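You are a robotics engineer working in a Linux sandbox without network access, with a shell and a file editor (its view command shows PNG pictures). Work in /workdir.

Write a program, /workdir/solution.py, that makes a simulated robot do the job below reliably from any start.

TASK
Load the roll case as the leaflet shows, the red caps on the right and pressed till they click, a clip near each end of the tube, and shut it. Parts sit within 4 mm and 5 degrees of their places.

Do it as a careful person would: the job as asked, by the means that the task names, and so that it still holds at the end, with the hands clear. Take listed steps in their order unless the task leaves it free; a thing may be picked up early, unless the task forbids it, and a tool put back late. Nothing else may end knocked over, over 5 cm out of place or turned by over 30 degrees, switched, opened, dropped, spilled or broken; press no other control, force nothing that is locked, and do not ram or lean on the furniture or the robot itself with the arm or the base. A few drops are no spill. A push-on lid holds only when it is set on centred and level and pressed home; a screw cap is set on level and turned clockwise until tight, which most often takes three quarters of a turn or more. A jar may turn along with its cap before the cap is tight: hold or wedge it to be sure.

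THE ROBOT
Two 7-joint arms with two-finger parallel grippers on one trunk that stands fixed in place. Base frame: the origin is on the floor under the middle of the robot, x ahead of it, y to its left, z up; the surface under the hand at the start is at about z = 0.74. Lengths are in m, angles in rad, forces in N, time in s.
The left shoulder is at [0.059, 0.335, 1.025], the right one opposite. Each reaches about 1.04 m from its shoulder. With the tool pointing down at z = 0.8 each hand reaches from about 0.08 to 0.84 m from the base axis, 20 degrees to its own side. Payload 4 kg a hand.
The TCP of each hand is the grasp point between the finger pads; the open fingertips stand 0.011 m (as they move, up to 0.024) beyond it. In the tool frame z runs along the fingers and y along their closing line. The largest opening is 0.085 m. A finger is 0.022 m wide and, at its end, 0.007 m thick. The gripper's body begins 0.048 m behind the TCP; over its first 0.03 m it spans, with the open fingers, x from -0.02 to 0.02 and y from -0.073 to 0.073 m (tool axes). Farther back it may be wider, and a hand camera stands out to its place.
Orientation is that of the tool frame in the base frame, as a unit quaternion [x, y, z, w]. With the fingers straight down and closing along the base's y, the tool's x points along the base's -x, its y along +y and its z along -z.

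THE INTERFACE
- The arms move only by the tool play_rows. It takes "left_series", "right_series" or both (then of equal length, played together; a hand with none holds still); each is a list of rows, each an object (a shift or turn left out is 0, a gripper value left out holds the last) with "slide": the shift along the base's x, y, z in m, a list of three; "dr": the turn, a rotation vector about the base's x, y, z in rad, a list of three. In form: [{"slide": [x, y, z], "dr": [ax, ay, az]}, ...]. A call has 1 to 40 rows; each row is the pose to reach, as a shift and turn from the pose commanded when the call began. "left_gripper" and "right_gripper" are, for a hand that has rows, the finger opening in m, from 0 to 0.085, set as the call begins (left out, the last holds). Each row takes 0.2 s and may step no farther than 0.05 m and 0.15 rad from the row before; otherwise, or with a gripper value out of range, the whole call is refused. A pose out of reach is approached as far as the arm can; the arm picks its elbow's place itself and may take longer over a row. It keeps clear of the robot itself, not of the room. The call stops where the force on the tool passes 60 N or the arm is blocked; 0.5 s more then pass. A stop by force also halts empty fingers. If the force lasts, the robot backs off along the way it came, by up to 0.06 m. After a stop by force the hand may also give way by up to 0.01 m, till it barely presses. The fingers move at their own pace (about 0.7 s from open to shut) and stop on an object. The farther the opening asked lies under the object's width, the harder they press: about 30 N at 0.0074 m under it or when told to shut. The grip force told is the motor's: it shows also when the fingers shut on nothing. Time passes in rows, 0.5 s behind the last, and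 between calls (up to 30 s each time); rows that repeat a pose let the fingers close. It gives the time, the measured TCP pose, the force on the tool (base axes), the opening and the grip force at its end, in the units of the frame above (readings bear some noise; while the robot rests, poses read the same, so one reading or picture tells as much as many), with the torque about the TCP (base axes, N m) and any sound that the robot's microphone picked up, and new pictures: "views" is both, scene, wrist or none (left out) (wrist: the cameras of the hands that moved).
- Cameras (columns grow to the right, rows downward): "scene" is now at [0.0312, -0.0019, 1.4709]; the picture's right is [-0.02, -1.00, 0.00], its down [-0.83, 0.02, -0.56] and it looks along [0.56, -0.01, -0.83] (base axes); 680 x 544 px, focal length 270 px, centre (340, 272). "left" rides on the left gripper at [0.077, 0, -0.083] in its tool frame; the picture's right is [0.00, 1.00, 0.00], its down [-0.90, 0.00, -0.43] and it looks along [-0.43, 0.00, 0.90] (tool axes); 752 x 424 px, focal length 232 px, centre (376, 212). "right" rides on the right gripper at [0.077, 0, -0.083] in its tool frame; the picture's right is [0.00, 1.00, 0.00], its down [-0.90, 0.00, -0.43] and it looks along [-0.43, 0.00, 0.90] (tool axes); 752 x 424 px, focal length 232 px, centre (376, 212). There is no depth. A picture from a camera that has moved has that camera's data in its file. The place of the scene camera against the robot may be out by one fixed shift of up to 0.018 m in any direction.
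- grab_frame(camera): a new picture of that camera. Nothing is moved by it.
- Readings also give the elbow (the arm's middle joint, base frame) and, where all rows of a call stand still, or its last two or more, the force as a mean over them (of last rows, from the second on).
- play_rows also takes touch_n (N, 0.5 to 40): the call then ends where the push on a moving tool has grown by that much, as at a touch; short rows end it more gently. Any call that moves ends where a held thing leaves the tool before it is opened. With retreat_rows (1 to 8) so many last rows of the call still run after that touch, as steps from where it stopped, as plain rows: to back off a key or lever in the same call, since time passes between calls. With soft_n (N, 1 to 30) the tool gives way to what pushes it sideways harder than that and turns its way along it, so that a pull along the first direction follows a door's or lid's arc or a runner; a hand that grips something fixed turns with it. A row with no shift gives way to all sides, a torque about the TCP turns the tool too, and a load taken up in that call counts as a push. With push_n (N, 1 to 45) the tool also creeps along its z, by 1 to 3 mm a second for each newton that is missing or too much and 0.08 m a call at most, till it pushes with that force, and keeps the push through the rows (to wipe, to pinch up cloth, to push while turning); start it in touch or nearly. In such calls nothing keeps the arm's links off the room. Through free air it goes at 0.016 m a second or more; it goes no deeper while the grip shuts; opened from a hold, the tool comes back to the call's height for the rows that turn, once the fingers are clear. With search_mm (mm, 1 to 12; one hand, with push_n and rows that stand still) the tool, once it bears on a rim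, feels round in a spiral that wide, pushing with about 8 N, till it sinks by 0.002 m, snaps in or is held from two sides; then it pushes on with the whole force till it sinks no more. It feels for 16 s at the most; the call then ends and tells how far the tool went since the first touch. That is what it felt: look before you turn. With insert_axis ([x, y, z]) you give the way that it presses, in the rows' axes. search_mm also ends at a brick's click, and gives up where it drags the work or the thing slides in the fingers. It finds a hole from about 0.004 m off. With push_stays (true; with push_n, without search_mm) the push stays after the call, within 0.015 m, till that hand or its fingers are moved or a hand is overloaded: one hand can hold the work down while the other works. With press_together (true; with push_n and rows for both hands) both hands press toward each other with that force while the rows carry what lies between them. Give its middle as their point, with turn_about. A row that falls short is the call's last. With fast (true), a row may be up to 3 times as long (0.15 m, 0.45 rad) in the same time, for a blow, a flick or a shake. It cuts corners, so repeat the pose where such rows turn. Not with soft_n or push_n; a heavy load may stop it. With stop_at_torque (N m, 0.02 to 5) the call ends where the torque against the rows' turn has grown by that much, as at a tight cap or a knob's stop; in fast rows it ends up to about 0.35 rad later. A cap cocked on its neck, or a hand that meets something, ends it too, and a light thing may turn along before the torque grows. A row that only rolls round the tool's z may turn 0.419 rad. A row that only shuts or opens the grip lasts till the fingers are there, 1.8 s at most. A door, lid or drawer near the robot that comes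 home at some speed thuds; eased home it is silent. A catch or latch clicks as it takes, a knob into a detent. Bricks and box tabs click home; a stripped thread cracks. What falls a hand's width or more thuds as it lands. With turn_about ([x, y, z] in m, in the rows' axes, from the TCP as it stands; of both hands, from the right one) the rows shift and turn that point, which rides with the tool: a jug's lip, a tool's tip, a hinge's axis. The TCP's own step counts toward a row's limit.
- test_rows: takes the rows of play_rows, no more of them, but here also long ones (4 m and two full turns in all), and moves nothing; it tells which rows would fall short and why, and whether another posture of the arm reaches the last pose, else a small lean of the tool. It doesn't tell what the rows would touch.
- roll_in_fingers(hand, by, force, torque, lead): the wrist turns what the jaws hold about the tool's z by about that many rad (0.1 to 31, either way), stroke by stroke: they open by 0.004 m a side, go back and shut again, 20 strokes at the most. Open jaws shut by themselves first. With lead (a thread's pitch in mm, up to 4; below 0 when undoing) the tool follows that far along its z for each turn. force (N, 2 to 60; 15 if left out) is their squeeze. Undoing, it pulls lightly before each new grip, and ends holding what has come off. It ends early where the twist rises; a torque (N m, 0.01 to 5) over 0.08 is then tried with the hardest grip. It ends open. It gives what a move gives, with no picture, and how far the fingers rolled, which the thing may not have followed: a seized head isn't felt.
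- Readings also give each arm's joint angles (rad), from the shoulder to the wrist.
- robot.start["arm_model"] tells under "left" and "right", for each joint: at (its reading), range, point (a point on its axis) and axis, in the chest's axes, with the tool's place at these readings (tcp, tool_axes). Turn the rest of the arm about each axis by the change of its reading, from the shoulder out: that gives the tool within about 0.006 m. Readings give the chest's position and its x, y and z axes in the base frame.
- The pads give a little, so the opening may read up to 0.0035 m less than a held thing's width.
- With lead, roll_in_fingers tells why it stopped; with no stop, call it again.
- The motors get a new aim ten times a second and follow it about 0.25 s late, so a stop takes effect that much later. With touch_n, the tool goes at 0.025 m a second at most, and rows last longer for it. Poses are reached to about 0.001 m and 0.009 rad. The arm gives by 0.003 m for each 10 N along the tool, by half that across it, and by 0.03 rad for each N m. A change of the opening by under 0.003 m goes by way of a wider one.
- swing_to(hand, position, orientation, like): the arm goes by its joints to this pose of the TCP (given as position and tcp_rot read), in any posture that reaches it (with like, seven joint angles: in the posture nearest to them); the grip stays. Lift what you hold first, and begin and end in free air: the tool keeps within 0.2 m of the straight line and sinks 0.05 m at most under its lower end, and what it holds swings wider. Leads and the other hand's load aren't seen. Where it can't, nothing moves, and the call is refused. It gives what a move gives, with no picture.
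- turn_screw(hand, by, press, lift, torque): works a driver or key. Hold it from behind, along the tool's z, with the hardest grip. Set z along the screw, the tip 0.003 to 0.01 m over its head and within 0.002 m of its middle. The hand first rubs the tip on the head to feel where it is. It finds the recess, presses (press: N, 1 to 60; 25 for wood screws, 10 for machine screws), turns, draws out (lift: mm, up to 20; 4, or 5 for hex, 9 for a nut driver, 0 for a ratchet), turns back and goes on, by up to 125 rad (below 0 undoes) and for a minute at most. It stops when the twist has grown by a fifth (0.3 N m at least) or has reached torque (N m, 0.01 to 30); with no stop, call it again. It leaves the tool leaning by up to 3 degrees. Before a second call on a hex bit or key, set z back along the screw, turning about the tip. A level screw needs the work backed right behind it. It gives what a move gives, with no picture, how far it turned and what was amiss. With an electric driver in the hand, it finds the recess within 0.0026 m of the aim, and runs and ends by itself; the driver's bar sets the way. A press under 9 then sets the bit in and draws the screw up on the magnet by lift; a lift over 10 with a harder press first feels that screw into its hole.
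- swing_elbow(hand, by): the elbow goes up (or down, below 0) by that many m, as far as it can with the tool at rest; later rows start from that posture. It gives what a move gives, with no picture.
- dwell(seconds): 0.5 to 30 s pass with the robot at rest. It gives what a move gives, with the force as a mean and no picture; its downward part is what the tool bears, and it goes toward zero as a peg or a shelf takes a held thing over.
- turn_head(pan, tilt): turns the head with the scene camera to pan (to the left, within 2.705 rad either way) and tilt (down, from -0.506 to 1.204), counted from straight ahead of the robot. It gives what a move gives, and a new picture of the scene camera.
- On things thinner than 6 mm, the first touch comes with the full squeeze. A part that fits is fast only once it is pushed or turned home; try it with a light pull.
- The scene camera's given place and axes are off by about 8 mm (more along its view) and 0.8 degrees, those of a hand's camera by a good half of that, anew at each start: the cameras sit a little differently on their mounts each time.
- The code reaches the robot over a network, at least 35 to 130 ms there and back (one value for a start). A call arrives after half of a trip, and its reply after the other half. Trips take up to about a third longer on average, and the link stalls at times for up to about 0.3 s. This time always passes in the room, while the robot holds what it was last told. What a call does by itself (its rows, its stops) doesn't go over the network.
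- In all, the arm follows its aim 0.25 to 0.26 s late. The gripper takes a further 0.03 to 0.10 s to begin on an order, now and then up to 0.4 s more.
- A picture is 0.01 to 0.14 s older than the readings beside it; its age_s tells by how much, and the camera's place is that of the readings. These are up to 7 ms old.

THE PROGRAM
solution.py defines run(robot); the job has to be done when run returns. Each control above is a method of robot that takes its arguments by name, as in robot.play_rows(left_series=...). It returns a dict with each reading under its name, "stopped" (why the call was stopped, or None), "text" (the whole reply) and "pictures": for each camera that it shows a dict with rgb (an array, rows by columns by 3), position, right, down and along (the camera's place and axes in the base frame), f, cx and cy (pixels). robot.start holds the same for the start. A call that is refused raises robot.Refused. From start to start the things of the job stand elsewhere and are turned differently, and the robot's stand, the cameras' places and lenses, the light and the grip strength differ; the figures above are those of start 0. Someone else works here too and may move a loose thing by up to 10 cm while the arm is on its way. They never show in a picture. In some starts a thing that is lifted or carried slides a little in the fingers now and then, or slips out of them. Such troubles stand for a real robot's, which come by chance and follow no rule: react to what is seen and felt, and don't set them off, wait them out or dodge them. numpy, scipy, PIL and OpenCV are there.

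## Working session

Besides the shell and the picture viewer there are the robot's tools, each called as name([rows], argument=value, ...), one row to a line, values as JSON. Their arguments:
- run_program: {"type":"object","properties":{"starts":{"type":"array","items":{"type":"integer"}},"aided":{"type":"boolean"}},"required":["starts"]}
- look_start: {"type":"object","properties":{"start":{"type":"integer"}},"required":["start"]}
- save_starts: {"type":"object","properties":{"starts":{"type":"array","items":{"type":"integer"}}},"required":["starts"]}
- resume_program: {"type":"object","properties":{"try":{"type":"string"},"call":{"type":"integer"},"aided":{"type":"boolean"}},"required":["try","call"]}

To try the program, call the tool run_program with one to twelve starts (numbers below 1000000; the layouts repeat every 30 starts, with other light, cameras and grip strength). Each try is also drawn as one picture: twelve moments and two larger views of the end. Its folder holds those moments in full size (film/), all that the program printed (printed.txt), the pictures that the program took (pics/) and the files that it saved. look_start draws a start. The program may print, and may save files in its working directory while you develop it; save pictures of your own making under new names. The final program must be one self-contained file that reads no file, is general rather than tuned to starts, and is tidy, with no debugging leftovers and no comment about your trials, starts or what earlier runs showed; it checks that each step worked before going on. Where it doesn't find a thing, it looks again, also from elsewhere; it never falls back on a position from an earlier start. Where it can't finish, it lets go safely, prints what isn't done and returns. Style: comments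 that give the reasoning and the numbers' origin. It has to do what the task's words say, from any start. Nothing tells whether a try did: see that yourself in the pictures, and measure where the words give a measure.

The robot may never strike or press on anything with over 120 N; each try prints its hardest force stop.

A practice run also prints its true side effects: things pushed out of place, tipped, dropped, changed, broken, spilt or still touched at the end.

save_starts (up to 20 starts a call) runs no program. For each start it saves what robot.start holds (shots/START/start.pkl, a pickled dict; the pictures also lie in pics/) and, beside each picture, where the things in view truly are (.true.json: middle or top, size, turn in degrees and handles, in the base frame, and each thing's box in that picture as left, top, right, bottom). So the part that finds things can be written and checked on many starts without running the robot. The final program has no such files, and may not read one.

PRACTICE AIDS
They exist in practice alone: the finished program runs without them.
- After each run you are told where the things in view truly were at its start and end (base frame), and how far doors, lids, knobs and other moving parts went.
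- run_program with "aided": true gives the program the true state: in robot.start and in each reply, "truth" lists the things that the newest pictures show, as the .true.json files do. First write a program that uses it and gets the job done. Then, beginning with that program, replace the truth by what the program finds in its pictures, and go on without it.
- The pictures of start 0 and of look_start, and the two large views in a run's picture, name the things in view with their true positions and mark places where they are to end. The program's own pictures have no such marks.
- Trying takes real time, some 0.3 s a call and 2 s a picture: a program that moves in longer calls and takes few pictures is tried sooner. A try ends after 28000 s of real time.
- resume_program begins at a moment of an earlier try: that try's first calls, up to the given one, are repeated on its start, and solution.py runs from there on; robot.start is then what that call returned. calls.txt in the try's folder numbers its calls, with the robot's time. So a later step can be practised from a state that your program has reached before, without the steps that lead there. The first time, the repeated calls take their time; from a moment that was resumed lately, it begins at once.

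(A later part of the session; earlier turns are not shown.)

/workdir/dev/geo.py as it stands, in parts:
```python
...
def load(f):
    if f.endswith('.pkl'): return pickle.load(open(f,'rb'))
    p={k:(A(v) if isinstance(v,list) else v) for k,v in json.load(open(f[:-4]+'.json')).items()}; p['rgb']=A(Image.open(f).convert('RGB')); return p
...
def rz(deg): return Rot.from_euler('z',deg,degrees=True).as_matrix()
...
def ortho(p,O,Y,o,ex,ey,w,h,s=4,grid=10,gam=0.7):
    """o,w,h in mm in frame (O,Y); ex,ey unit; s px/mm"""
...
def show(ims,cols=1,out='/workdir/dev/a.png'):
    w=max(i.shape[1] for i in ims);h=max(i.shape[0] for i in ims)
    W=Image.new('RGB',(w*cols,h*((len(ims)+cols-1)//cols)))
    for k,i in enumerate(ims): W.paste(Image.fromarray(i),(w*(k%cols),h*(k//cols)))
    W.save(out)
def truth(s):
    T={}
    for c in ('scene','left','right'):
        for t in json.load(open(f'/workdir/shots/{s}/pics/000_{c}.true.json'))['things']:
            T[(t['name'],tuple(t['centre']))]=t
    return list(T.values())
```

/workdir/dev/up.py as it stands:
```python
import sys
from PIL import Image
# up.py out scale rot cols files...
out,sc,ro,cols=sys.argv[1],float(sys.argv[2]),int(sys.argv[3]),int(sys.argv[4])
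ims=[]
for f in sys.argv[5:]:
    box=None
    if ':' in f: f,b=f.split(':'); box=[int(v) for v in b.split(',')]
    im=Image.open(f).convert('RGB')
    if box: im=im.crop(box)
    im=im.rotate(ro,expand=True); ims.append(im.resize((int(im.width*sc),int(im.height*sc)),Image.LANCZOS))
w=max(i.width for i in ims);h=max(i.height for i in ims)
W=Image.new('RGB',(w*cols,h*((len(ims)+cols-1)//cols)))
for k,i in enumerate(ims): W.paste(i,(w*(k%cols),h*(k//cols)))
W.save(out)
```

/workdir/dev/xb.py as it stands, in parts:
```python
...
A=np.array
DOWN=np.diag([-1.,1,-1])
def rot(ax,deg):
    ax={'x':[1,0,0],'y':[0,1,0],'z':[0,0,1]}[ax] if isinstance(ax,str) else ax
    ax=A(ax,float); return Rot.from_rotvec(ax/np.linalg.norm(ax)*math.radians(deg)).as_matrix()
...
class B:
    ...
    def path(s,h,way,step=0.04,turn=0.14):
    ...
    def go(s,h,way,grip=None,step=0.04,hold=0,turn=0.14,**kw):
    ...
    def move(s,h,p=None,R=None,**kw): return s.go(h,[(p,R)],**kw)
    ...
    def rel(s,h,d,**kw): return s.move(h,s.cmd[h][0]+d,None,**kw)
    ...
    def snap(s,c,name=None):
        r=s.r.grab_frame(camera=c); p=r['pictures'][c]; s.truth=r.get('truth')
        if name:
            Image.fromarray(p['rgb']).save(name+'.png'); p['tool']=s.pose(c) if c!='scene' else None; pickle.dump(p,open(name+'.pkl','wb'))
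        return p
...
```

```bash
cd /workdir; cat > solution.py <<'EOF'
import sys; sys.path.insert(0,'/workdir/dev')
from xb import *
def run(robot):
    b=B(robot)
    C=A([0.582,-0.036,0.74]); Y=rot('z',2.15)
    def at(x,y,z): return C+Y@A([x,y,z])/1000
    def st(cam='scene',name=None):
        b.snap(cam,name)
        for t in b.truth:
            if t['name'] in('parchment roll','roll case') or t['name']=='roll spindle' and t['centre'][1]>-0.2 or t['name']=='spindle cap' and t['centre'][2]>0.76: print('      ',t['name'],((A(t['centre'])-C)@Y*1000).round(1),t['yaw'],t['tilt'])
    def pose(s,zw,th,lean=25,x=79,L=326.5,d=0.015):
        t=math.radians(th); u=A([0,-math.cos(t),-math.sin(t)])
        tip=A([x,160,zw])+u*(s-2); g=tip-u*L
        R=Y@rot('x',th)@rot('y',-lean)@rot('z',90)@DOWN
        return at(*g)-R[:,2]*d,R
    R=Y@rot('y',-52)@rot('z',-90)@DOWN
    b.at('right',at(78,-85,36),R,0.08,grip=0.046); st('right','a0')
    b.at('right',at(78,-85,36),R,0.016,step=0.01,touch_n=4); st('right','a1')
    b.move('right',grip=0.0); st('right','a2')
    b.at('right',at(78,-81,39),R,0.016,step=0.01); st('right','a3')
    p,R=pose(310,45,0,L=354,d=0.013)
    b.go('left',[(p,R)],step=0.01)
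    b.move('left',grip=0.0)
    for z in (43,41,40):
        b.go('left',[pose(310,z,0,L=354,d=0.013)],step=0.01,hold=4); st('right',f'j2{z}')
    b.go('left',[pose(335,40,0,L=354,d=0.013)],step=0.01,touch_n=6); st('right','j3')
    b.move('left',grip=0.04)
    b.go('left',[pose(335,44,0,L=364,d=0.013)],step=0.01); st('left','j4')
    b.move('left',grip=0.0)
    b.go('left',[pose(350,44,0,L=364,d=0.013)],step=0.01,touch_n=3); st('right','j5')
    b.move('right',grip=0.046); b.rel('right',-b.cmd['right'][1][:,2]*0.08); st('right','j6')
    b.move('left',grip=0.04); b.rel('left',[0,0,0.08]); st('left','j7'); st()
EOF
```

```text
(no output)
```

resume_program(try="010_start0", call=53, aided=true)

```text
start 0: the program ran to its end; ended at 114 s after 31 calls; force stops 0; side effects: none; picture: runs/011_start0/film.png
truly, at the start (base frame, m): roll case middle [0.582, -0.036, 0.774], turned -88.0 degrees; clear film roll middle [0.57, 0.298, 0.762], turned -78.0 degrees; aluminium foil roll middle [0.585, 0.23, 0.762], turned -78.0 degrees; parchment roll middle [0.555, 0.367, 0.763], turned -78.0 degrees; roll spindle middle [0.559, -0.266, 0.764], turned -86.0 degrees; roll spindle middle [0.563, -0.314, 0.764], turned -86.0 degrees; roll spindle middle [0.567, -0.362, 0.764], turned -86.0 degrees; guide tube middle [0.571, -0.41, 0.764], turned -86.0 degrees; guide clip middle [0.405, 0.076, 0.759], turned -90.0 degrees; guide clip middle [0.405, 0.03, 0.759], turned -90.0 degrees; spindle cap middle [0.41, -0.009, 0.754], turned -163.0 degrees; spindle cap middle [0.421, -0.081, 0.754], turned 11.0 degrees; spindle cap middle [0.344, -0.142, 0.75], turned 175.0 degrees; roll case lid middle [0.74, -0.03, 0.917], turned to 112.0 degrees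 (shut 0.0, open 112.0); roll tray middle [0.57, 0.298, 0.745], turned -78.0 degrees; spindle tray middle [0.565, -0.337, 0.752], turned -86.0 degrees
truly, at the end (base frame, m): roll case middle [0.582, -0.036, 0.774], turned -88.0 degrees; clear film roll middle [0.57, 0.298, 0.762], turned -78.0 degrees; aluminium foil roll middle [0.585, 0.23, 0.762], turned -78.0 degrees; parchment roll middle [0.661, -0.033, 0.776], turned 2.0 degrees; roll spindle middle [0.66, -0.011, 0.777], turned 178.0 degrees; roll spindle middle [0.563, -0.314, 0.764], turned -86.0 degrees; roll spindle middle [0.567, -0.362, 0.764], turned -86.0 degrees; guide tube middle [0.571, -0.41, 0.764], turned -86.0 degrees; guide clip middle [0.405, 0.076, 0.759], turned -90.0 degrees; guide clip middle [0.405, 0.03, 0.759], turned -90.0 degrees; spindle cap middle [0.41, -0.009, 0.754], turned -163.0 degrees; spindle cap middle [0.421, -0.081, 0.754], turned 11.0 degrees; spindle cap middle [0.344, -0.142, 0.75], turned 175.0 degrees; roll case lid middle [0.74, -0.03, 0.917], turned to 112.0 degrees (shut 0.0, open 112.0); roll tray middle [0.57, 0.298, 0.745], turned -78.0 degrees; fittings tray middle [0.405, -0.02, 0.745], turned -90.0 degrees
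truly, parts that move: roll case lid turns from 0 (shut) to 112 (open) degrees: 112 at the start, 112 to 112 on the way, 112 at the end
8.3 32.1 44. ] -178.0 90
   ! ["stopped in row 3 (left hand): the force on the tool changed by as much as was asked; the commanded pose now lies on the row's line, as far along as the tool got"]
l 105.1 [0.6487 0.1476 0.7918] e [-0.4 15.3  2.8] 0.25 F [-1.2, -0.2, 2.2] M [0.09, 0.02, 0.05] g 0.025 29.6 STOP J [0.6, 0.8, 0.4, 1.7, -0.4, 0.3, 1.6]
       roll case [ 0.  0. 34.] -88.0 0
       parchment roll [79.1  0.  38. ] 3.0 90
       roll spindle [78.  24.1 44. ] -178.0 90
l 106.3 [0.6483 0.1629 0.7946] e [ 0.1 -0.4 -3.1] 0.11 F [-0.2, 0.5, 0.1] M [0.01, 0.0, 0.01] g 0.0405 0.0  J [0.6, 0.8, 0.4, 1.7, -0.4, 0.3, 1.6]
l 107.1 [0.6483 0.1576 0.7958] e [-0.1 -0.5 -2.8] 0.34 F [0.4, -0.4, 0.0] M [0.01, 0.03, -0.02] g 0.0405 0.1  J [0.6, 0.8, 0.4, 1.7, -0.4, 0.3, 1.5]
       roll case [ 0.  0. 34.] -88.0 0
       parchment roll [80.1 -0.  38. ] 3.0 90
       roll spindle [79.  24.1 39. ] 179.0 92
l 108.2 [0.6483 0.1576 0.7958] e [ 0.1 -0.2 -2.4] 0.34 F [0.4, 0.2, -0.2] M [0.06, 0.01, 0.02] g 0.0258 30.1  J [0.6, 0.8, 0.4, 1.7, -0.4, 0.3, 1.5]
   ! ["stopped in row 2 (left hand): the force on the tool changed by as much as was asked; the commanded pose now lies on the row's line, as far along as the tool got"]
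l 109.3 [0.6489 0.1426 0.7958] e [-0.4 13.2 -2.5] 0.39 F [-0.8, 1.1, 0.3] M [-0.04, 0.04, -0.02] g 0.0258 30.0 STOP J [0.6, 0.8, 0.4, 1.7, -0.4, 0.3, 1.5]
       roll case [ 0.  0. 34.] -88.0 0
       parchment roll [80.1 -0.  38. ] 3.0 90
       roll spindle [78.9 22.1 38. ] 180.0 92
r 110.5 [ 0.6504 -0.1145  0.7889] e [ 1.2 -1.1  0.4] 0.36 F [0.1, 0.3, -0.2] M [-0.02, 0.0, -0.01] g 0.0465 0.1  J [0.1, 1.0, -0.6, 2.0, 2.4, 1.0, -0.9]
r 111.6 [ 0.5874 -0.1169  0.8381] e [ 0.9 -0.6  0.4] 0.41 F [0.9, 0.2, 0.6] M [0.0, 0.02, 0.01] g 0.0465 0.0  J [0.2, 0.9, -0.7, 2.2, 2.3, 1.1, -1.0]
       roll case [ 0.  0. 34.] -88.0 0
       parchment roll [79.1  0.  36. ] 2.0 90
       roll spindle [79.9 22.  38. ] 180.0 93
l 112.8 [0.6485 0.1558 0.7933] e [-0.1 -0.1 -0.1] 0.18 F [0.5, 0.2, -0.4] M [-0.01, -0.03, -0.01] g 0.04 0.0  J [0.6, 0.8, 0.4, 1.7, -0.4, 0.3, 1.5]
l 113.7 [0.6485 0.1558 0.8733] e [0.1 0.5 0.8] 0.15 F [0.0, 0.5, 0.4] M [0.01, 0.07, -0.03] g 0.04 0.1  J [0.7, 0.7, 0.5, 1.6, -0.4, 0.5, 1.5]
       roll case [ 0.  0. 34.] -88.0 0
       parchment roll [79.1  0.  36. ] 2.0 90
       roll spindle [78.9 22.1 37. ] 178.0 93
       roll case [ 0.  0. 34.] -88.0 0
       parchment roll [79.1  0.  36. ] 2.0 90
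       roll spindle [78.9 22.1 37. ] 178.0 93
```

```bash
cd /workdir; cat runs/011_start0/printed.txt | head -60; cd runs/011_start0; python ../../dev/up.py ../../dev/a.png 1.0 0 2 a0.png a1.png a3.png j240.png j3.png j6.png
```

```text
r 90.0 [ 0.6001 -0.1204  0.8253] e [ 0.4 -0.9  1.7] 0.44 F [0.0, 0.8, 0.1] M [-0.02, 0.02, -0.02] g 0.0462 0.0  J [0.1, 0.9, -0.6, 2.1, 2.3, 1.1, -1.0]
       roll case [ 0.  0. 34.] -88.0 0
       parchment roll [77.9 -3.9 36. ] 2.0 90
       roll spindle [78.3 32.1 37. ] 178.0 93
r 93.3 [ 0.6505 -0.1185  0.7859] e [ 1.4 -1.2  1.8] 0.46 F [-1.0, -0.2, 0.3] M [0.01, 0.01, -0.01] g 0.0462 0.1  J [0.1, 1.0, -0.6, 2.0, 2.4, 1.0, -0.9]
       roll case [ 0.  0. 34.] -88.0 0
       parchment roll [77.9 -3.9 36. ] 2.0 90
       roll spindle [78.3 32.1 37. ] 178.0 93
r 95.0 [ 0.6505 -0.1185  0.7859] e [ 0.9 -1.4  1.6] 0.29 F [-0.6, 0.5, 0.8] M [0.03, -0.03, -0.02] g 0.0385 30.1  J [0.1, 1.0, -0.6, 2.0, 2.4, 1.0, -0.9]
       roll case [ 0.  0. 34.] -88.0 0
       parchment roll [78.9 -4.  36. ] 3.0 90
       roll spindle [79.3 32.  38. ] 178.0 93
r 96.0 [ 0.6504 -0.1145  0.7889] e [ 1.  -1.   0.2] 0.52 F [-0.3, 0.5, -1.9] M [-0.1, 0.02, 0.0] g 0.0385 29.2  J [0.1, 1.0, -0.6, 2.0, 2.4, 1.0, -0.9]
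       roll case [ 0.  0. 34.] -88.0 0
       parchment roll [79.1  0.  38. ] 3.0 90
       roll spindle [79.3 32.  39. ] 179.0 92
l 97.3 [0.6477 0.1726 0.7968] e [-0.9 -2.  -0.1] 0.1 F [0.1, -0.4, -0.1] M [0.0, -0.01, -0.01] g 0.0404 0.0  J [0.6, 0.8, 0.4, 1.7, -0.4, 0.3, 1.6]
l 98.3 [0.6477 0.1726 0.7968] e [-0.7 -1.7  0.2] 0.16 F [0.4, -0.1, 1.0] M [0.0, -0.01, 0.04] g 0.0255 29.4  J [0.6, 0.8, 0.4, 1.7, -0.4, 0.3, 1.6]
l 99.8 [0.6477 0.1726 0.7948] e [-0.1 -1.8  1.3] 0.44 F [-0.6, -1.0, 2.9] M [-0.09, 0.01, -0.02] g 0.0255 29.6  J [0.6, 0.8, 0.4, 1.7, -0.4, 0.3, 1.6]
       roll case [ 0.  0. 34.] -88.0 0
       parchment roll [79.1  0.  38. ] 3.0 90
       roll spindle [79.3 32.  41. ] -180.0 91
l 101.7 [0.6477 0.1726 0.7928] e [ 0.2 -1.6  2.3] 0.44 F [-0.6, -0.3, 3.5] M [-0.11, 0.0, -0.04] g 0.0255 29.7  J [0.6, 0.8, 0.4, 1.7, -0.4, 0.3, 1.6]
       roll case [ 0.  0. 34.] -88.0 0
       parchment roll [79.1  0.  38. ] 3.0 90
       roll spindle [78.3 32.1 44. ] -178.0 90
l 103.5 [0.6477 0.1726 0.7918] e [ 0.3 -1.5  3.1] 0.44 F [-1.9, -0.5, 4.7] M [-0.08, -0.02, -0.01] g 0.0255 29.5  J [0.6, 0.8, 0.4, 1.7, -0.4, 0.3, 1.6]
       roll case [ 0.  0. 34.] -88.0 0
       parchment roll [79.1  0.  38. ] 3.0 90
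       roll spindle [78.3 32.1 44. ] -178.0 90
   ! ["stopped in row 3 (left hand): the force on the tool changed by as much as was asked; the commanded pose now lies on the row's line, as far along as the tool got"]
l 105.1 [0.6487 0.1476 0.7918] e [-0.4 15.3  2.8] 0.25 F [-1.2, -0.2, 2.2] M [0.09, 0.02, 0.05] g 0.025 29.6 STOP J [0.6, 0.8, 0.4, 1.7, -0.4, 0.3, 1.6]
       roll case [ 0.  0. 34.] -88.0 0
       parchment roll [79.1  0.  38. ] 3.0 90
       roll spindle [78.  24.1 44. ] -178.0 90
l 106.3 [0.6483 0.1629 0.7946] e [ 0.1 -0.4 -3.1] 0.11 F [-0.2, 0.5, 0.1] M [0.01, 0.0, 0.01] g 0.0405 0.0  J [0.6, 0.8, 0.4, 1.7, -0.4, 0.3, 1.6]
l 107.1 [0.6483 0.1576 0.7958] e [-0.1 -0.5 -2.8] 0.34 F [0.4, -0.4, 0.0] M [0.01, 0.03, -0.02] g 0.0405 0.1  J [0.6, 0.8, 0.4, 1.7, -0.4, 0.3, 1.5]
       roll case [ 0.  0. 34.] -88.0 0
       parchment roll [80.1 -0.  38. ] 3.0 90
       roll spindle [79.  24.1 39. ] 179.0 92
l 108.2 [0.6483 0.1576 0.7958] e [ 0.1 -0.2 -2.4] 0.34 F [0.4, 0.2, -0.2] M [0.06, 0.01, 0.02] g 0.0258 30.1  J [0.6, 0.8, 0.4, 1.7, -0.4, 0.3, 1.5]
   ! ["stopped in row 2 (left hand): the force on the tool changed by as much as was asked; the commanded pose now lies on the row's line, as far along as the tool got"]
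l 109.3 [0.6489 0.1426 0.7958] e [-0.4 13.2 -2.5] 0.39 F [-0.8, 1.1, 0.3] M [-0.04, 0.04, -0.02] g 0.0258 30.0 STOP J [0.6, 0.8, 0.4, 1.7, -0.4, 0.3, 1.5]
       roll case [ 0.  0. 34.] -88.0 0
       parchment roll [80.1 -0.  38. ] 3.0 90
       roll spindle [78.9 22.1 38. ] 180.0 92
r 110.5 [ 0.6504 -0.1145  0.7889] e [ 1.2 -1.1  0.4] 0.36 F [0.1, 0.3, -0.2] M [-0.02, 0.0, -0.01] g 0.0465 0.1  J [0.1, 1.0, -0.6, 2.0, 2.4, 1.0, -0.9]
r 111.6 [ 0.5874 -0.1169  0.8381] e [ 0.9 -0.6  0.4] 0.41 F [0.9, 0.2, 0.6] M [0.0, 0.02, 0.01] g 0.0465 0.0  J [0.2, 0.9, -0.7, 2.2, 2.3, 1.1, -1.0]
       roll case [ 0.  0. 34.] -88.0 0
       parchment roll [79.1  0.  36. ] 2.0 90
       roll spindle [79.9 22.  38. ] 180.0 93
l 112.8 [0.6485 0.1558 0.7933] e [-0.1 -0.1 -0.1] 0.18 F [0.5, 0.2, -0.4] M [-0.01, -0.03, -0.01] g 0.04 0.0  J [0.6, 0.8, 0.4, 1.7, -0.4, 0.3, 1.5]
l 113.7 [0.6485 0.1558 0.8733] e [0.1 0.5 0.8] 0.15 F [0.0, 0.5, 0.4] M [0.01, 0.07, -0.03] g 0.04 0.1  J [0.7, 0.7, 0.5, 1.6, -0.4, 0.5, 1.5]
       roll case [ 0.  0. 34.] -88.0 0
       parchment roll [79.1  0.  36. ] 2.0 90
       roll spindle [78.9 22.1 37. ] 178.0 93
       roll case [ 0.  0. 34.] -88.0 0
       parchment roll [79.1  0.  36. ] 2.0 90
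       roll spindle [78.9 22.1 37. ] 178.0 93
```

View /workdir/dev/a.png

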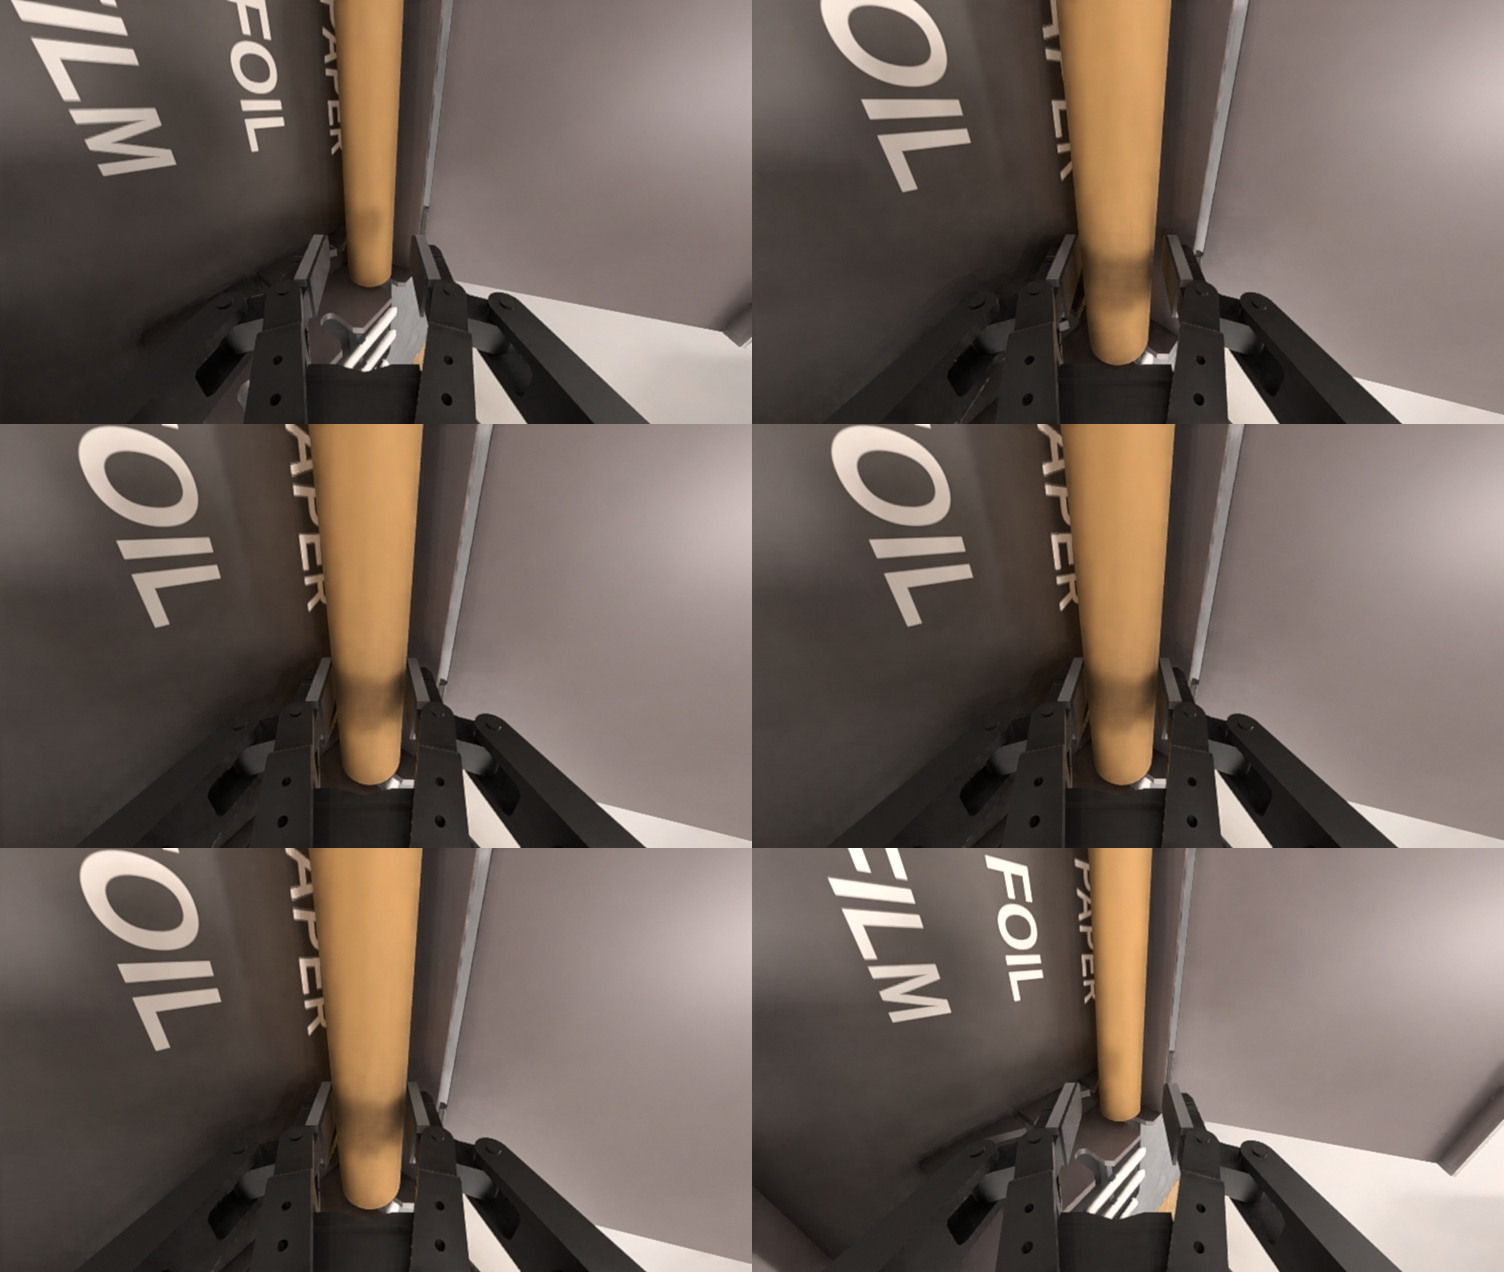

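```bash
cd /workdir; cat > solution.py <<'EOF'
import sys; sys.path.insert(0,'/workdir/dev')
from xb import *
def run(robot):
    b=B(robot)
    C=A([0.582,-0.036,0.74]); Y=rot('z',2.15)
    def at(x,y,z): return C+Y@A([x,y,z])/1000
    def st(cam='scene',name=None):
        b.snap(cam,name)
        for t in b.truth:
            if t['name'] in('parchment roll','roll case') or t['name']=='roll spindle' and t['centre'][1]>-0.2 or t['name']=='spindle cap' and t['centre'][2]>0.76: print('      ',t['name'],((A(t['centre'])-C)@Y*1000).round(1),t['yaw'],t['tilt'])
    def pose(s,zw,th,lean=25,x=79,L=326.5,d=0.015):
        t=math.radians(th); u=A([0,-math.cos(t),-math.sin(t)])
        tip=A([x,160,zw])+u*(s-2); g=tip-u*L
        R=Y@rot('x',th)@rot('y',-lean)@rot('z',90)@DOWN
        return at(*g)-R[:,2]*d,R
    R=Y@rot('x',20)@rot('z',90)@DOWN
    b.go('right',[(at(0,-190,160),Y@rot('z',-90)@DOWN)])
    R=Y@rot('x',65)@rot('z',-90)@DOWN
    b.go('right',[(at(79,-200,130),R),(at(79,-205,50),R)],grip=0.085); st('right','a0')
    p,R=pose(310,45,0,L=354,d=0.013)
    b.go('left',[(p,R)],step=0.01)
    b.move('left',grip=0.0)
    for z in (43,41,39,37):
        b.go('left',[pose(316,z,0,L=354,d=0.013)],step=0.01,hold=4); st('right',f'j2{z}')
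    for s in (320,323,326,330,335):
        b.go('left',[pose(s,39,0,L=354,d=0.013)],step=0.01,hold=3); st('right',f'j3{s}')
        if abs(b.last['left_ft_force'][1])>10: break
EOF
```

```text
(no output)
```

resume_program(try="010_start0", call=53, aided=true)

```text
start 0: the program ran to its end; ended at 109 s after 23 calls; force stops 0; side effects: wd spindle0 is still touched; picture: runs/012_start0/film.png
truly, at the start (base frame, m): roll case middle [0.582, -0.036, 0.774], turned -88.0 degrees; clear film roll middle [0.57, 0.298, 0.762], turned -78.0 degrees; aluminium foil roll middle [0.585, 0.23, 0.762], turned -78.0 degrees; parchment roll middle [0.555, 0.367, 0.763], turned -78.0 degrees; roll spindle middle [0.559, -0.266, 0.764], turned -86.0 degrees; roll spindle middle [0.563, -0.314, 0.764], turned -86.0 degrees; roll spindle middle [0.567, -0.362, 0.764], turned -86.0 degrees; guide tube middle [0.571, -0.41, 0.764], turned -86.0 degrees; guide clip middle [0.405, 0.076, 0.759], turned -90.0 degrees; guide clip middle [0.405, 0.03, 0.759], turned -90.0 degrees; spindle cap middle [0.41, -0.009, 0.754], turned -163.0 degrees; spindle cap middle [0.421, -0.081, 0.754], turned 11.0 degrees; spindle cap middle [0.344, -0.142, 0.75], turned 175.0 degrees; roll case lid middle [0.74, -0.03, 0.917], turned to 112.0 degrees (shut 0.0, open 112.0); roll tray middle [0.57, 0.298, 0.745], turned -78.0 degrees; spindle tray middle [0.565, -0.337, 0.752], turned -86.0 degrees
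truly, at the end (base frame, m): roll case middle [0.582, -0.036, 0.774], turned -88.0 degrees; clear film roll middle [0.57, 0.298, 0.762], turned -78.0 degrees; aluminium foil roll middle [0.585, 0.23, 0.762], turned -78.0 degrees; parchment roll middle [0.66, -0.039, 0.777], turned 2.0 degrees; roll spindle middle [0.66, -0.024, 0.784], turned -178.0 degrees; roll spindle middle [0.563, -0.314, 0.764], turned -86.0 degrees; roll spindle middle [0.567, -0.362, 0.764], turned -86.0 degrees; guide tube middle [0.571, -0.41, 0.764], turned -86.0 degrees; guide clip middle [0.405, 0.076, 0.759], turned -90.0 degrees; guide clip middle [0.405, 0.03, 0.759], turned -90.0 degrees; spindle cap middle [0.41, -0.009, 0.754], turned -163.0 degrees; spindle cap middle [0.421, -0.081, 0.754], turned 11.0 degrees; spindle cap middle [0.344, -0.142, 0.75], turned 175.0 degrees; spindle tray middle [0.565, -0.337, 0.752], turned -86.0 degrees; roll tray middle [0.57, 0.298, 0.745], turned -78.0 degrees; roll case lid middle [0.74, -0.03, 0.917], turned to 112.0 degrees (shut 0.0, open 112.0)
truly, parts that move: roll case lid turns from 0 (shut) to 112 (open) degrees: 112 at the start, 112 to 112 on the way, 112 at the end
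648  0.1666 0.7948] e [ 0.8 -1.   1. ] 0.29 F [-0.7, 0.8, 1.4] M [0.01, 0.0, -0.04] g 0.0256 29.7  J [0.6, 0.8, 0.4, 1.7, -0.4, 0.3, 1.6]
       roll case [ 0.  0. 34.] -88.0 0
       parchment roll [77.9 -3.9 36. ] 2.0 90
       roll spindle [78.  26.1 38. ] 178.0 93
l 97.8 [0.648  0.1666 0.7928] e [ 0.6 -0.9  1.8] 0.22 F [-1.1, -0.7, 3.6] M [-0.05, -0.02, -0.02] g 0.025 29.7  J [0.6, 0.8, 0.4, 1.7, -0.4, 0.3, 1.6]
       roll case [ 0.  0. 34.] -88.0 0
       parchment roll [77.9 -4.9 36. ] 2.0 90
       roll spindle [78.  26.1 41. ] -180.0 91
l 99.6 [0.648  0.1666 0.7908] e [ 0.9 -1.   3.2] 0.29 F [-1.3, 0.8, 5.8] M [0.08, 0.01, -0.02] g 0.025 29.8  J [0.6, 0.8, 0.4, 1.7, -0.4, 0.3, 1.6]
       roll case [ 0.  0. 34.] -88.0 0
       parchment roll [77.9 -4.9 36. ] 2.0 90
       roll spindle [78.  26.1 43. ] -179.0 90
l 101.4 [0.648  0.1666 0.7888] e [ 1.  -1.   5.1] 0.44 F [-2.9, 0.5, 8.2] M [0.02, 0.0, -0.07] g 0.025 29.9  J [0.6, 0.8, 0.4, 1.7, -0.4, 0.3, 1.6]
       roll case [ 0.  0. 34.] -88.0 0
       parchment roll [77.9 -4.9 37. ] 2.0 90
       roll spindle [78.  26.1 44. ] -178.0 90
l 103.0 [0.6481 0.1626 0.7908] e [0.9 1.5 3.1] 0.29 F [-4.7, 3.1, 7.1] M [-0.01, 0.04, -0.07] g 0.025 30.2  J [0.6, 0.8, 0.4, 1.7, -0.4, 0.3, 1.6]
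       roll case [ 0.  0. 34.] -88.0 0
       parchment roll [77.8 -5.9 36. ] 2.0 90
       roll spindle [78.  24.1 43. ] -179.0 90
l 104.6 [0.6482 0.1596 0.7908] e [1.1 1.8 3.2] 0.29 F [-4.7, 3.0, 6.9] M [0.06, 0.01, -0.06] g 0.025 30.3  J [0.6, 0.8, 0.4, 1.7, -0.4, 0.3, 1.5]
       roll case [ 0.  0. 34.] -88.0 0
       parchment roll [77.8 -5.9 36. ] 2.0 90
       roll spindle [77.9 22.1 43. ] -179.0 90
l 106.2 [0.6483 0.1566 0.7908] e [1.  0.4 3.2] 0.37 F [-1.8, 2.8, 5.9] M [0.07, 0.02, 0.0] g 0.025 29.7  J [0.6, 0.8, 0.4, 1.7, -0.4, 0.3, 1.5]
       roll case [ 0.  0. 34.] -88.0 0
       parchment roll [77.8 -5.9 36. ] 2.0 90
       roll spindle [77.7 17.1 43. ] -178.0 90
l 107.7 [0.6485 0.1526 0.7908] e [0.6 1.8 2.9] 0.31 F [-2.5, 3.5, 6.4] M [0.03, 0.01, 0.02] g 0.025 29.5  J [0.6, 0.8, 0.4, 1.7, -0.4, 0.3, 1.5]
       roll case [ 0.  0. 34.] -88.0 0
       parchment roll [77.8 -5.9 36. ] 2.0 90
       roll spindle [78.6 15.1 44. ] -178.0 90
l 109.3 [0.6487 0.1476 0.7908] e [0.6 1.2 2.9] 0.24 F [-1.8, 2.5, 5.9] M [-0.01, 0.01, 0.06] g 0.025 30.3  J [0.7, 0.8, 0.4, 1.7, -0.4, 0.3, 1.5]
       roll case [ 0.  0. 34.] -88.0 0
       parchment roll [77.8 -5.9 37. ] 2.0 90
       roll spindle [78.4  9.1 44. ] -178.0 90
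```

```bash
cd /workdir/runs/012_start0; B=300,130,452,330; python ../../dev/up.py ../../dev/a.png 2.2 0 5 a0.png:$B j243.png:$B j241.png:$B j239.png:$B j237.png:$B j3320.png:$B j3323.png:$B j3326.png:$B j3330.png:$B j3335.png:$B; python ../../dev/up.py ../../dev/b.png 1.5 0 1 j3335.png
```

```text
(no output)
```

View /workdir/dev/a.png

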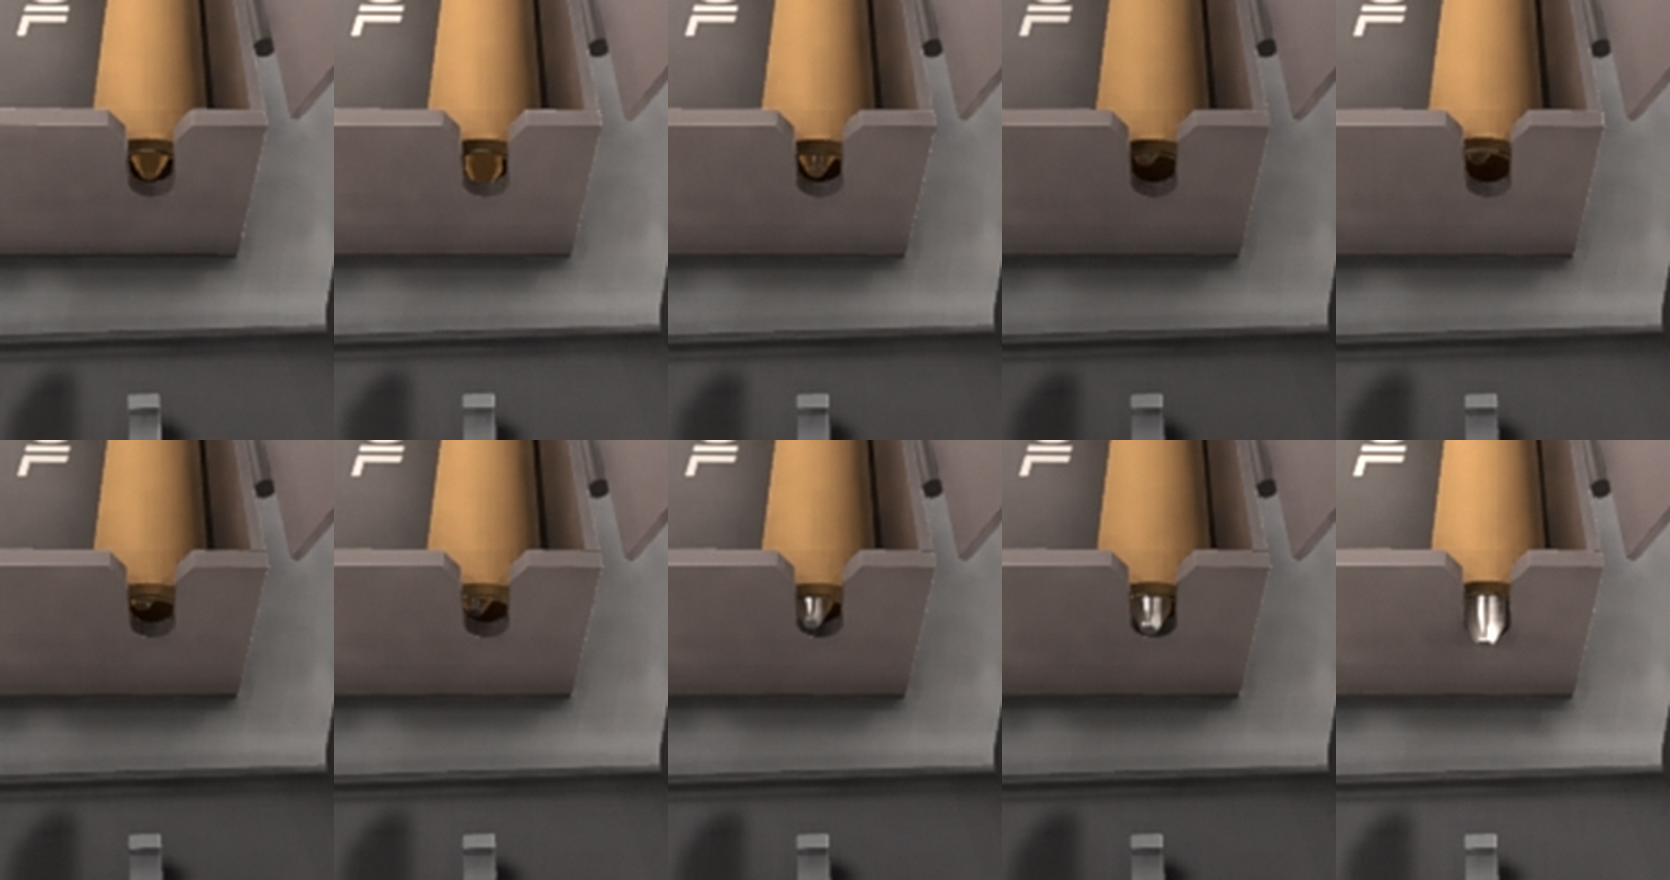

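View /workdir/dev/b.png

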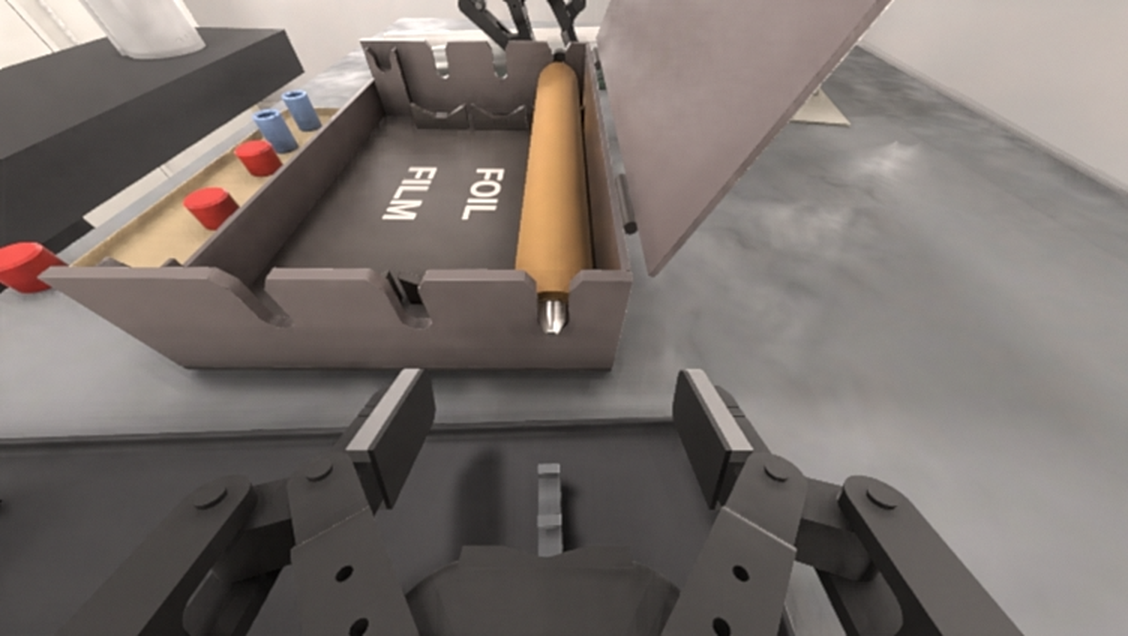

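```bash
cd /workdir; python - <<'EOF'
import sys; sys.path.insert(0,'dev')
from geo import *
T=truth(28)
for t in T: print({k:v for k,v in t.items() if k!='box'})
EOF
cat dev/sum.py; cat runs/011_start0/calls.txt | tail -3
```

```text
{'name': 'roll case', 'centre': [0.558, 0.038, 0.774], 'size': [0.324, 0.218, 0.068], 'yaw': -103.0, 'tilt': 0, 'foot_top_z': [0.74, 0.808]}
{'name': 'clear film roll', 'centre': [0.494, 0.351, 0.762], 'size': [0.037, 0.037, 0.3], 'yaw': -90.0, 'tilt': 90, 'foot_top_z': [0.744, 0.781]}
{'name': 'aluminium foil roll', 'centre': [0.494, 0.281, 0.762], 'size': [0.037, 0.037, 0.3], 'yaw': -90.0, 'tilt': 90, 'foot_top_z': [0.744, 0.781]}
{'name': 'parchment roll', 'centre': [0.494, 0.421, 0.763], 'size': [0.038, 0.038, 0.3], 'yaw': -90.0, 'tilt': 90, 'foot_top_z': [0.744, 0.782]}
{'name': 'roll spindle', 'centre': [0.49, -0.214, 0.764], 'size': [0.026, 0.026, 0.356], 'yaw': -90.0, 'tilt': 90, 'foot_top_z': [0.75, 0.778]}
{'name': 'roll spindle', 'centre': [0.49, -0.262, 0.764], 'size': [0.026, 0.026, 0.356], 'yaw': -90.0, 'tilt': 90, 'foot_top_z': [0.75, 0.778]}
{'name': 'roll spindle', 'centre': [0.49, -0.31, 0.764], 'size': [0.026, 0.026, 0.356], 'yaw': -90.0, 'tilt': 90, 'foot_top_z': [0.75, 0.778]}
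{'name': 'guide tube', 'centre': [0.49, -0.358, 0.764], 'size': [0.014, 0.014, 0.31], 'yaw': -90.0, 'tilt': 90, 'foot_top_z': [0.756, 0.772]}
{'name': 'guide clip', 'centre': [0.308, 0.205, 0.755], 'size': [0.021, 0.022, 0.03], 'yaw': -50.0, 'tilt': 0, 'foot_top_z': [0.74, 0.77]}
{'name': 'guide clip', 'centre': [0.305, 0.091, 0.755], 'size': [0.021, 0.022, 0.03], 'yaw': 24.0, 'tilt': 0, 'foot_top_z': [0.74, 0.77]}
{'name': 'spindle cap', 'centre': [0.369, 0.071, 0.754], 'size': [0.026, 0.026, 0.02], 'yaw': -167.0, 'tilt': 0, 'foot_top_z': [0.744, 0.764]}
{'name': 'spindle cap', 'centre': [0.355, -0.018, 0.754], 'size': [0.026, 0.026, 0.02], 'yaw': 90.0, 'tilt': 0, 'foot_top_z': [0.744, 0.764]}
{'name': 'spindle cap', 'centre': [0.315, -0.141, 0.75], 'size': [0.026, 0.026, 0.02], 'yaw': -160.0, 'tilt': 0, 'foot_top_z': [0.74, 0.76]}
{'name': 'spindle tray', 'centre': [0.49, -0.285, 0.752], 'size': [0.21, 0.376, 0.025], 'yaw': -90.0, 'tilt': 0, 'foot_top_z': [0.74, 0.765]}
{'name': 'roll case lid', 'centre': [0.712, 0.002, 0.917], 'handles': [[0.745, -0.006, 1.017]], 'moves': 'turns', 'axis': [0.23, 0.97, 0.0], 'pivot': [0.667, 0.012, 0.808], 'now': 112.0, 'shut_open': [0.0, 112.0]}
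{'name': 'roll tray', 'centre': [0.494, 0.351, 0.745], 'size': [0.22, 0.33, 0.011], 'yaw': -90.0, 'tilt': 0, 'foot_top_z': [0.74, 0.751]}
import json,numpy as np
from PIL import Image
for s in range(30):
    T={}
    for c in ('scene','left','right'):
        for t in json.load(open(f'shots/{s}/pics/000_{c}.true.json'))['things']:
            T[(t['name'],tuple(t['centre']))]=t
    print('---',s)
    for t in sorted(T.values(),key=lambda t:t['name']):
        print('  ',t['name'],t['centre'],t.get('size'),t.get('yaw'),t.get('tilt'),t.get('now',''),t.get('pivot',''))
for k in range(5):
    W=Image.new('RGB',(680*3,544*2))
    for i in range(6):
        W.paste(Image.open(f'shots/{k*6+i}/pics/000_scene.png'),(680*(i%3),544*(i//3)))
    W.save(f'dev/sheet{k}.png')
82 113.7 s play_rows
83 113.8 s grab_frame
84 114.0 s grab_frame
```

```bash
cd /workdir; python dev/up.py dev/a.png 2 0 2 shots/28/pics/000_scene.png:120,110,520,370 shots/8/pics/000_scene.png:120,110,520,370 shots/5/pics/000_scene.png:120,110,520,370 shots/14/pics/000_scene.png:120,110,520,370
```

```text
(no output)
```

View /workdir/dev/a.png

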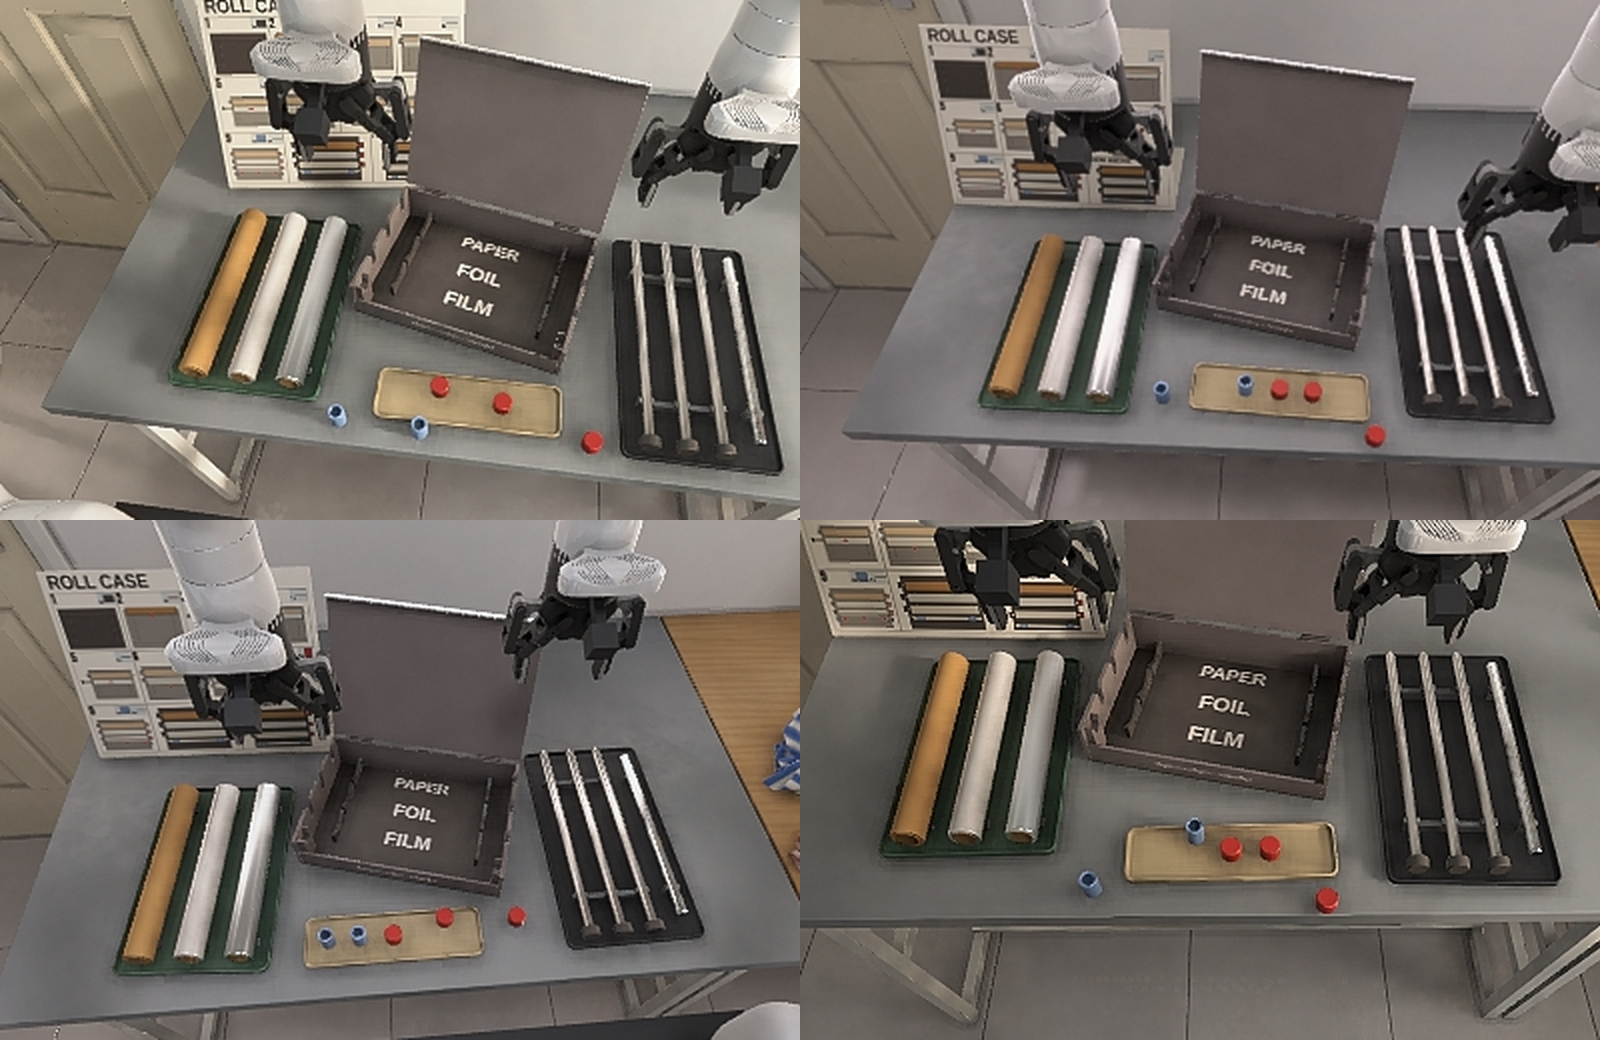

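```bash
cd /workdir; python - <<'EOF'
import sys; sys.path.insert(0,'dev')
from geo import *
ims=[]
for s in (28,8,5,14,1,0):
    p=load(f'shots/{s}/pics/000_scene.png')
    c=[t for t in truth(s) if t['name']=='roll case'][0]
    C=A(c['centre'][:2]+[0.74]);Y=rz(c['yaw']+90)
    im=ortho(p,C,Y,(200,560,0),(0,-1,0),(-1,0,0),480,320,s=1.6,grid=40)
    cv2.line(im,(int(1.6*40),int(1.6*121)),(int(1.6*400),int(1.6*121)),(255,0,0),1)
    ims.append(im); print(s,c['yaw']+90)
show(ims,2)
EOF
```

```text
28 -13.0
8 -12.0
5 -15.0
14 -12.0
1 -13.0
0 2.0
```

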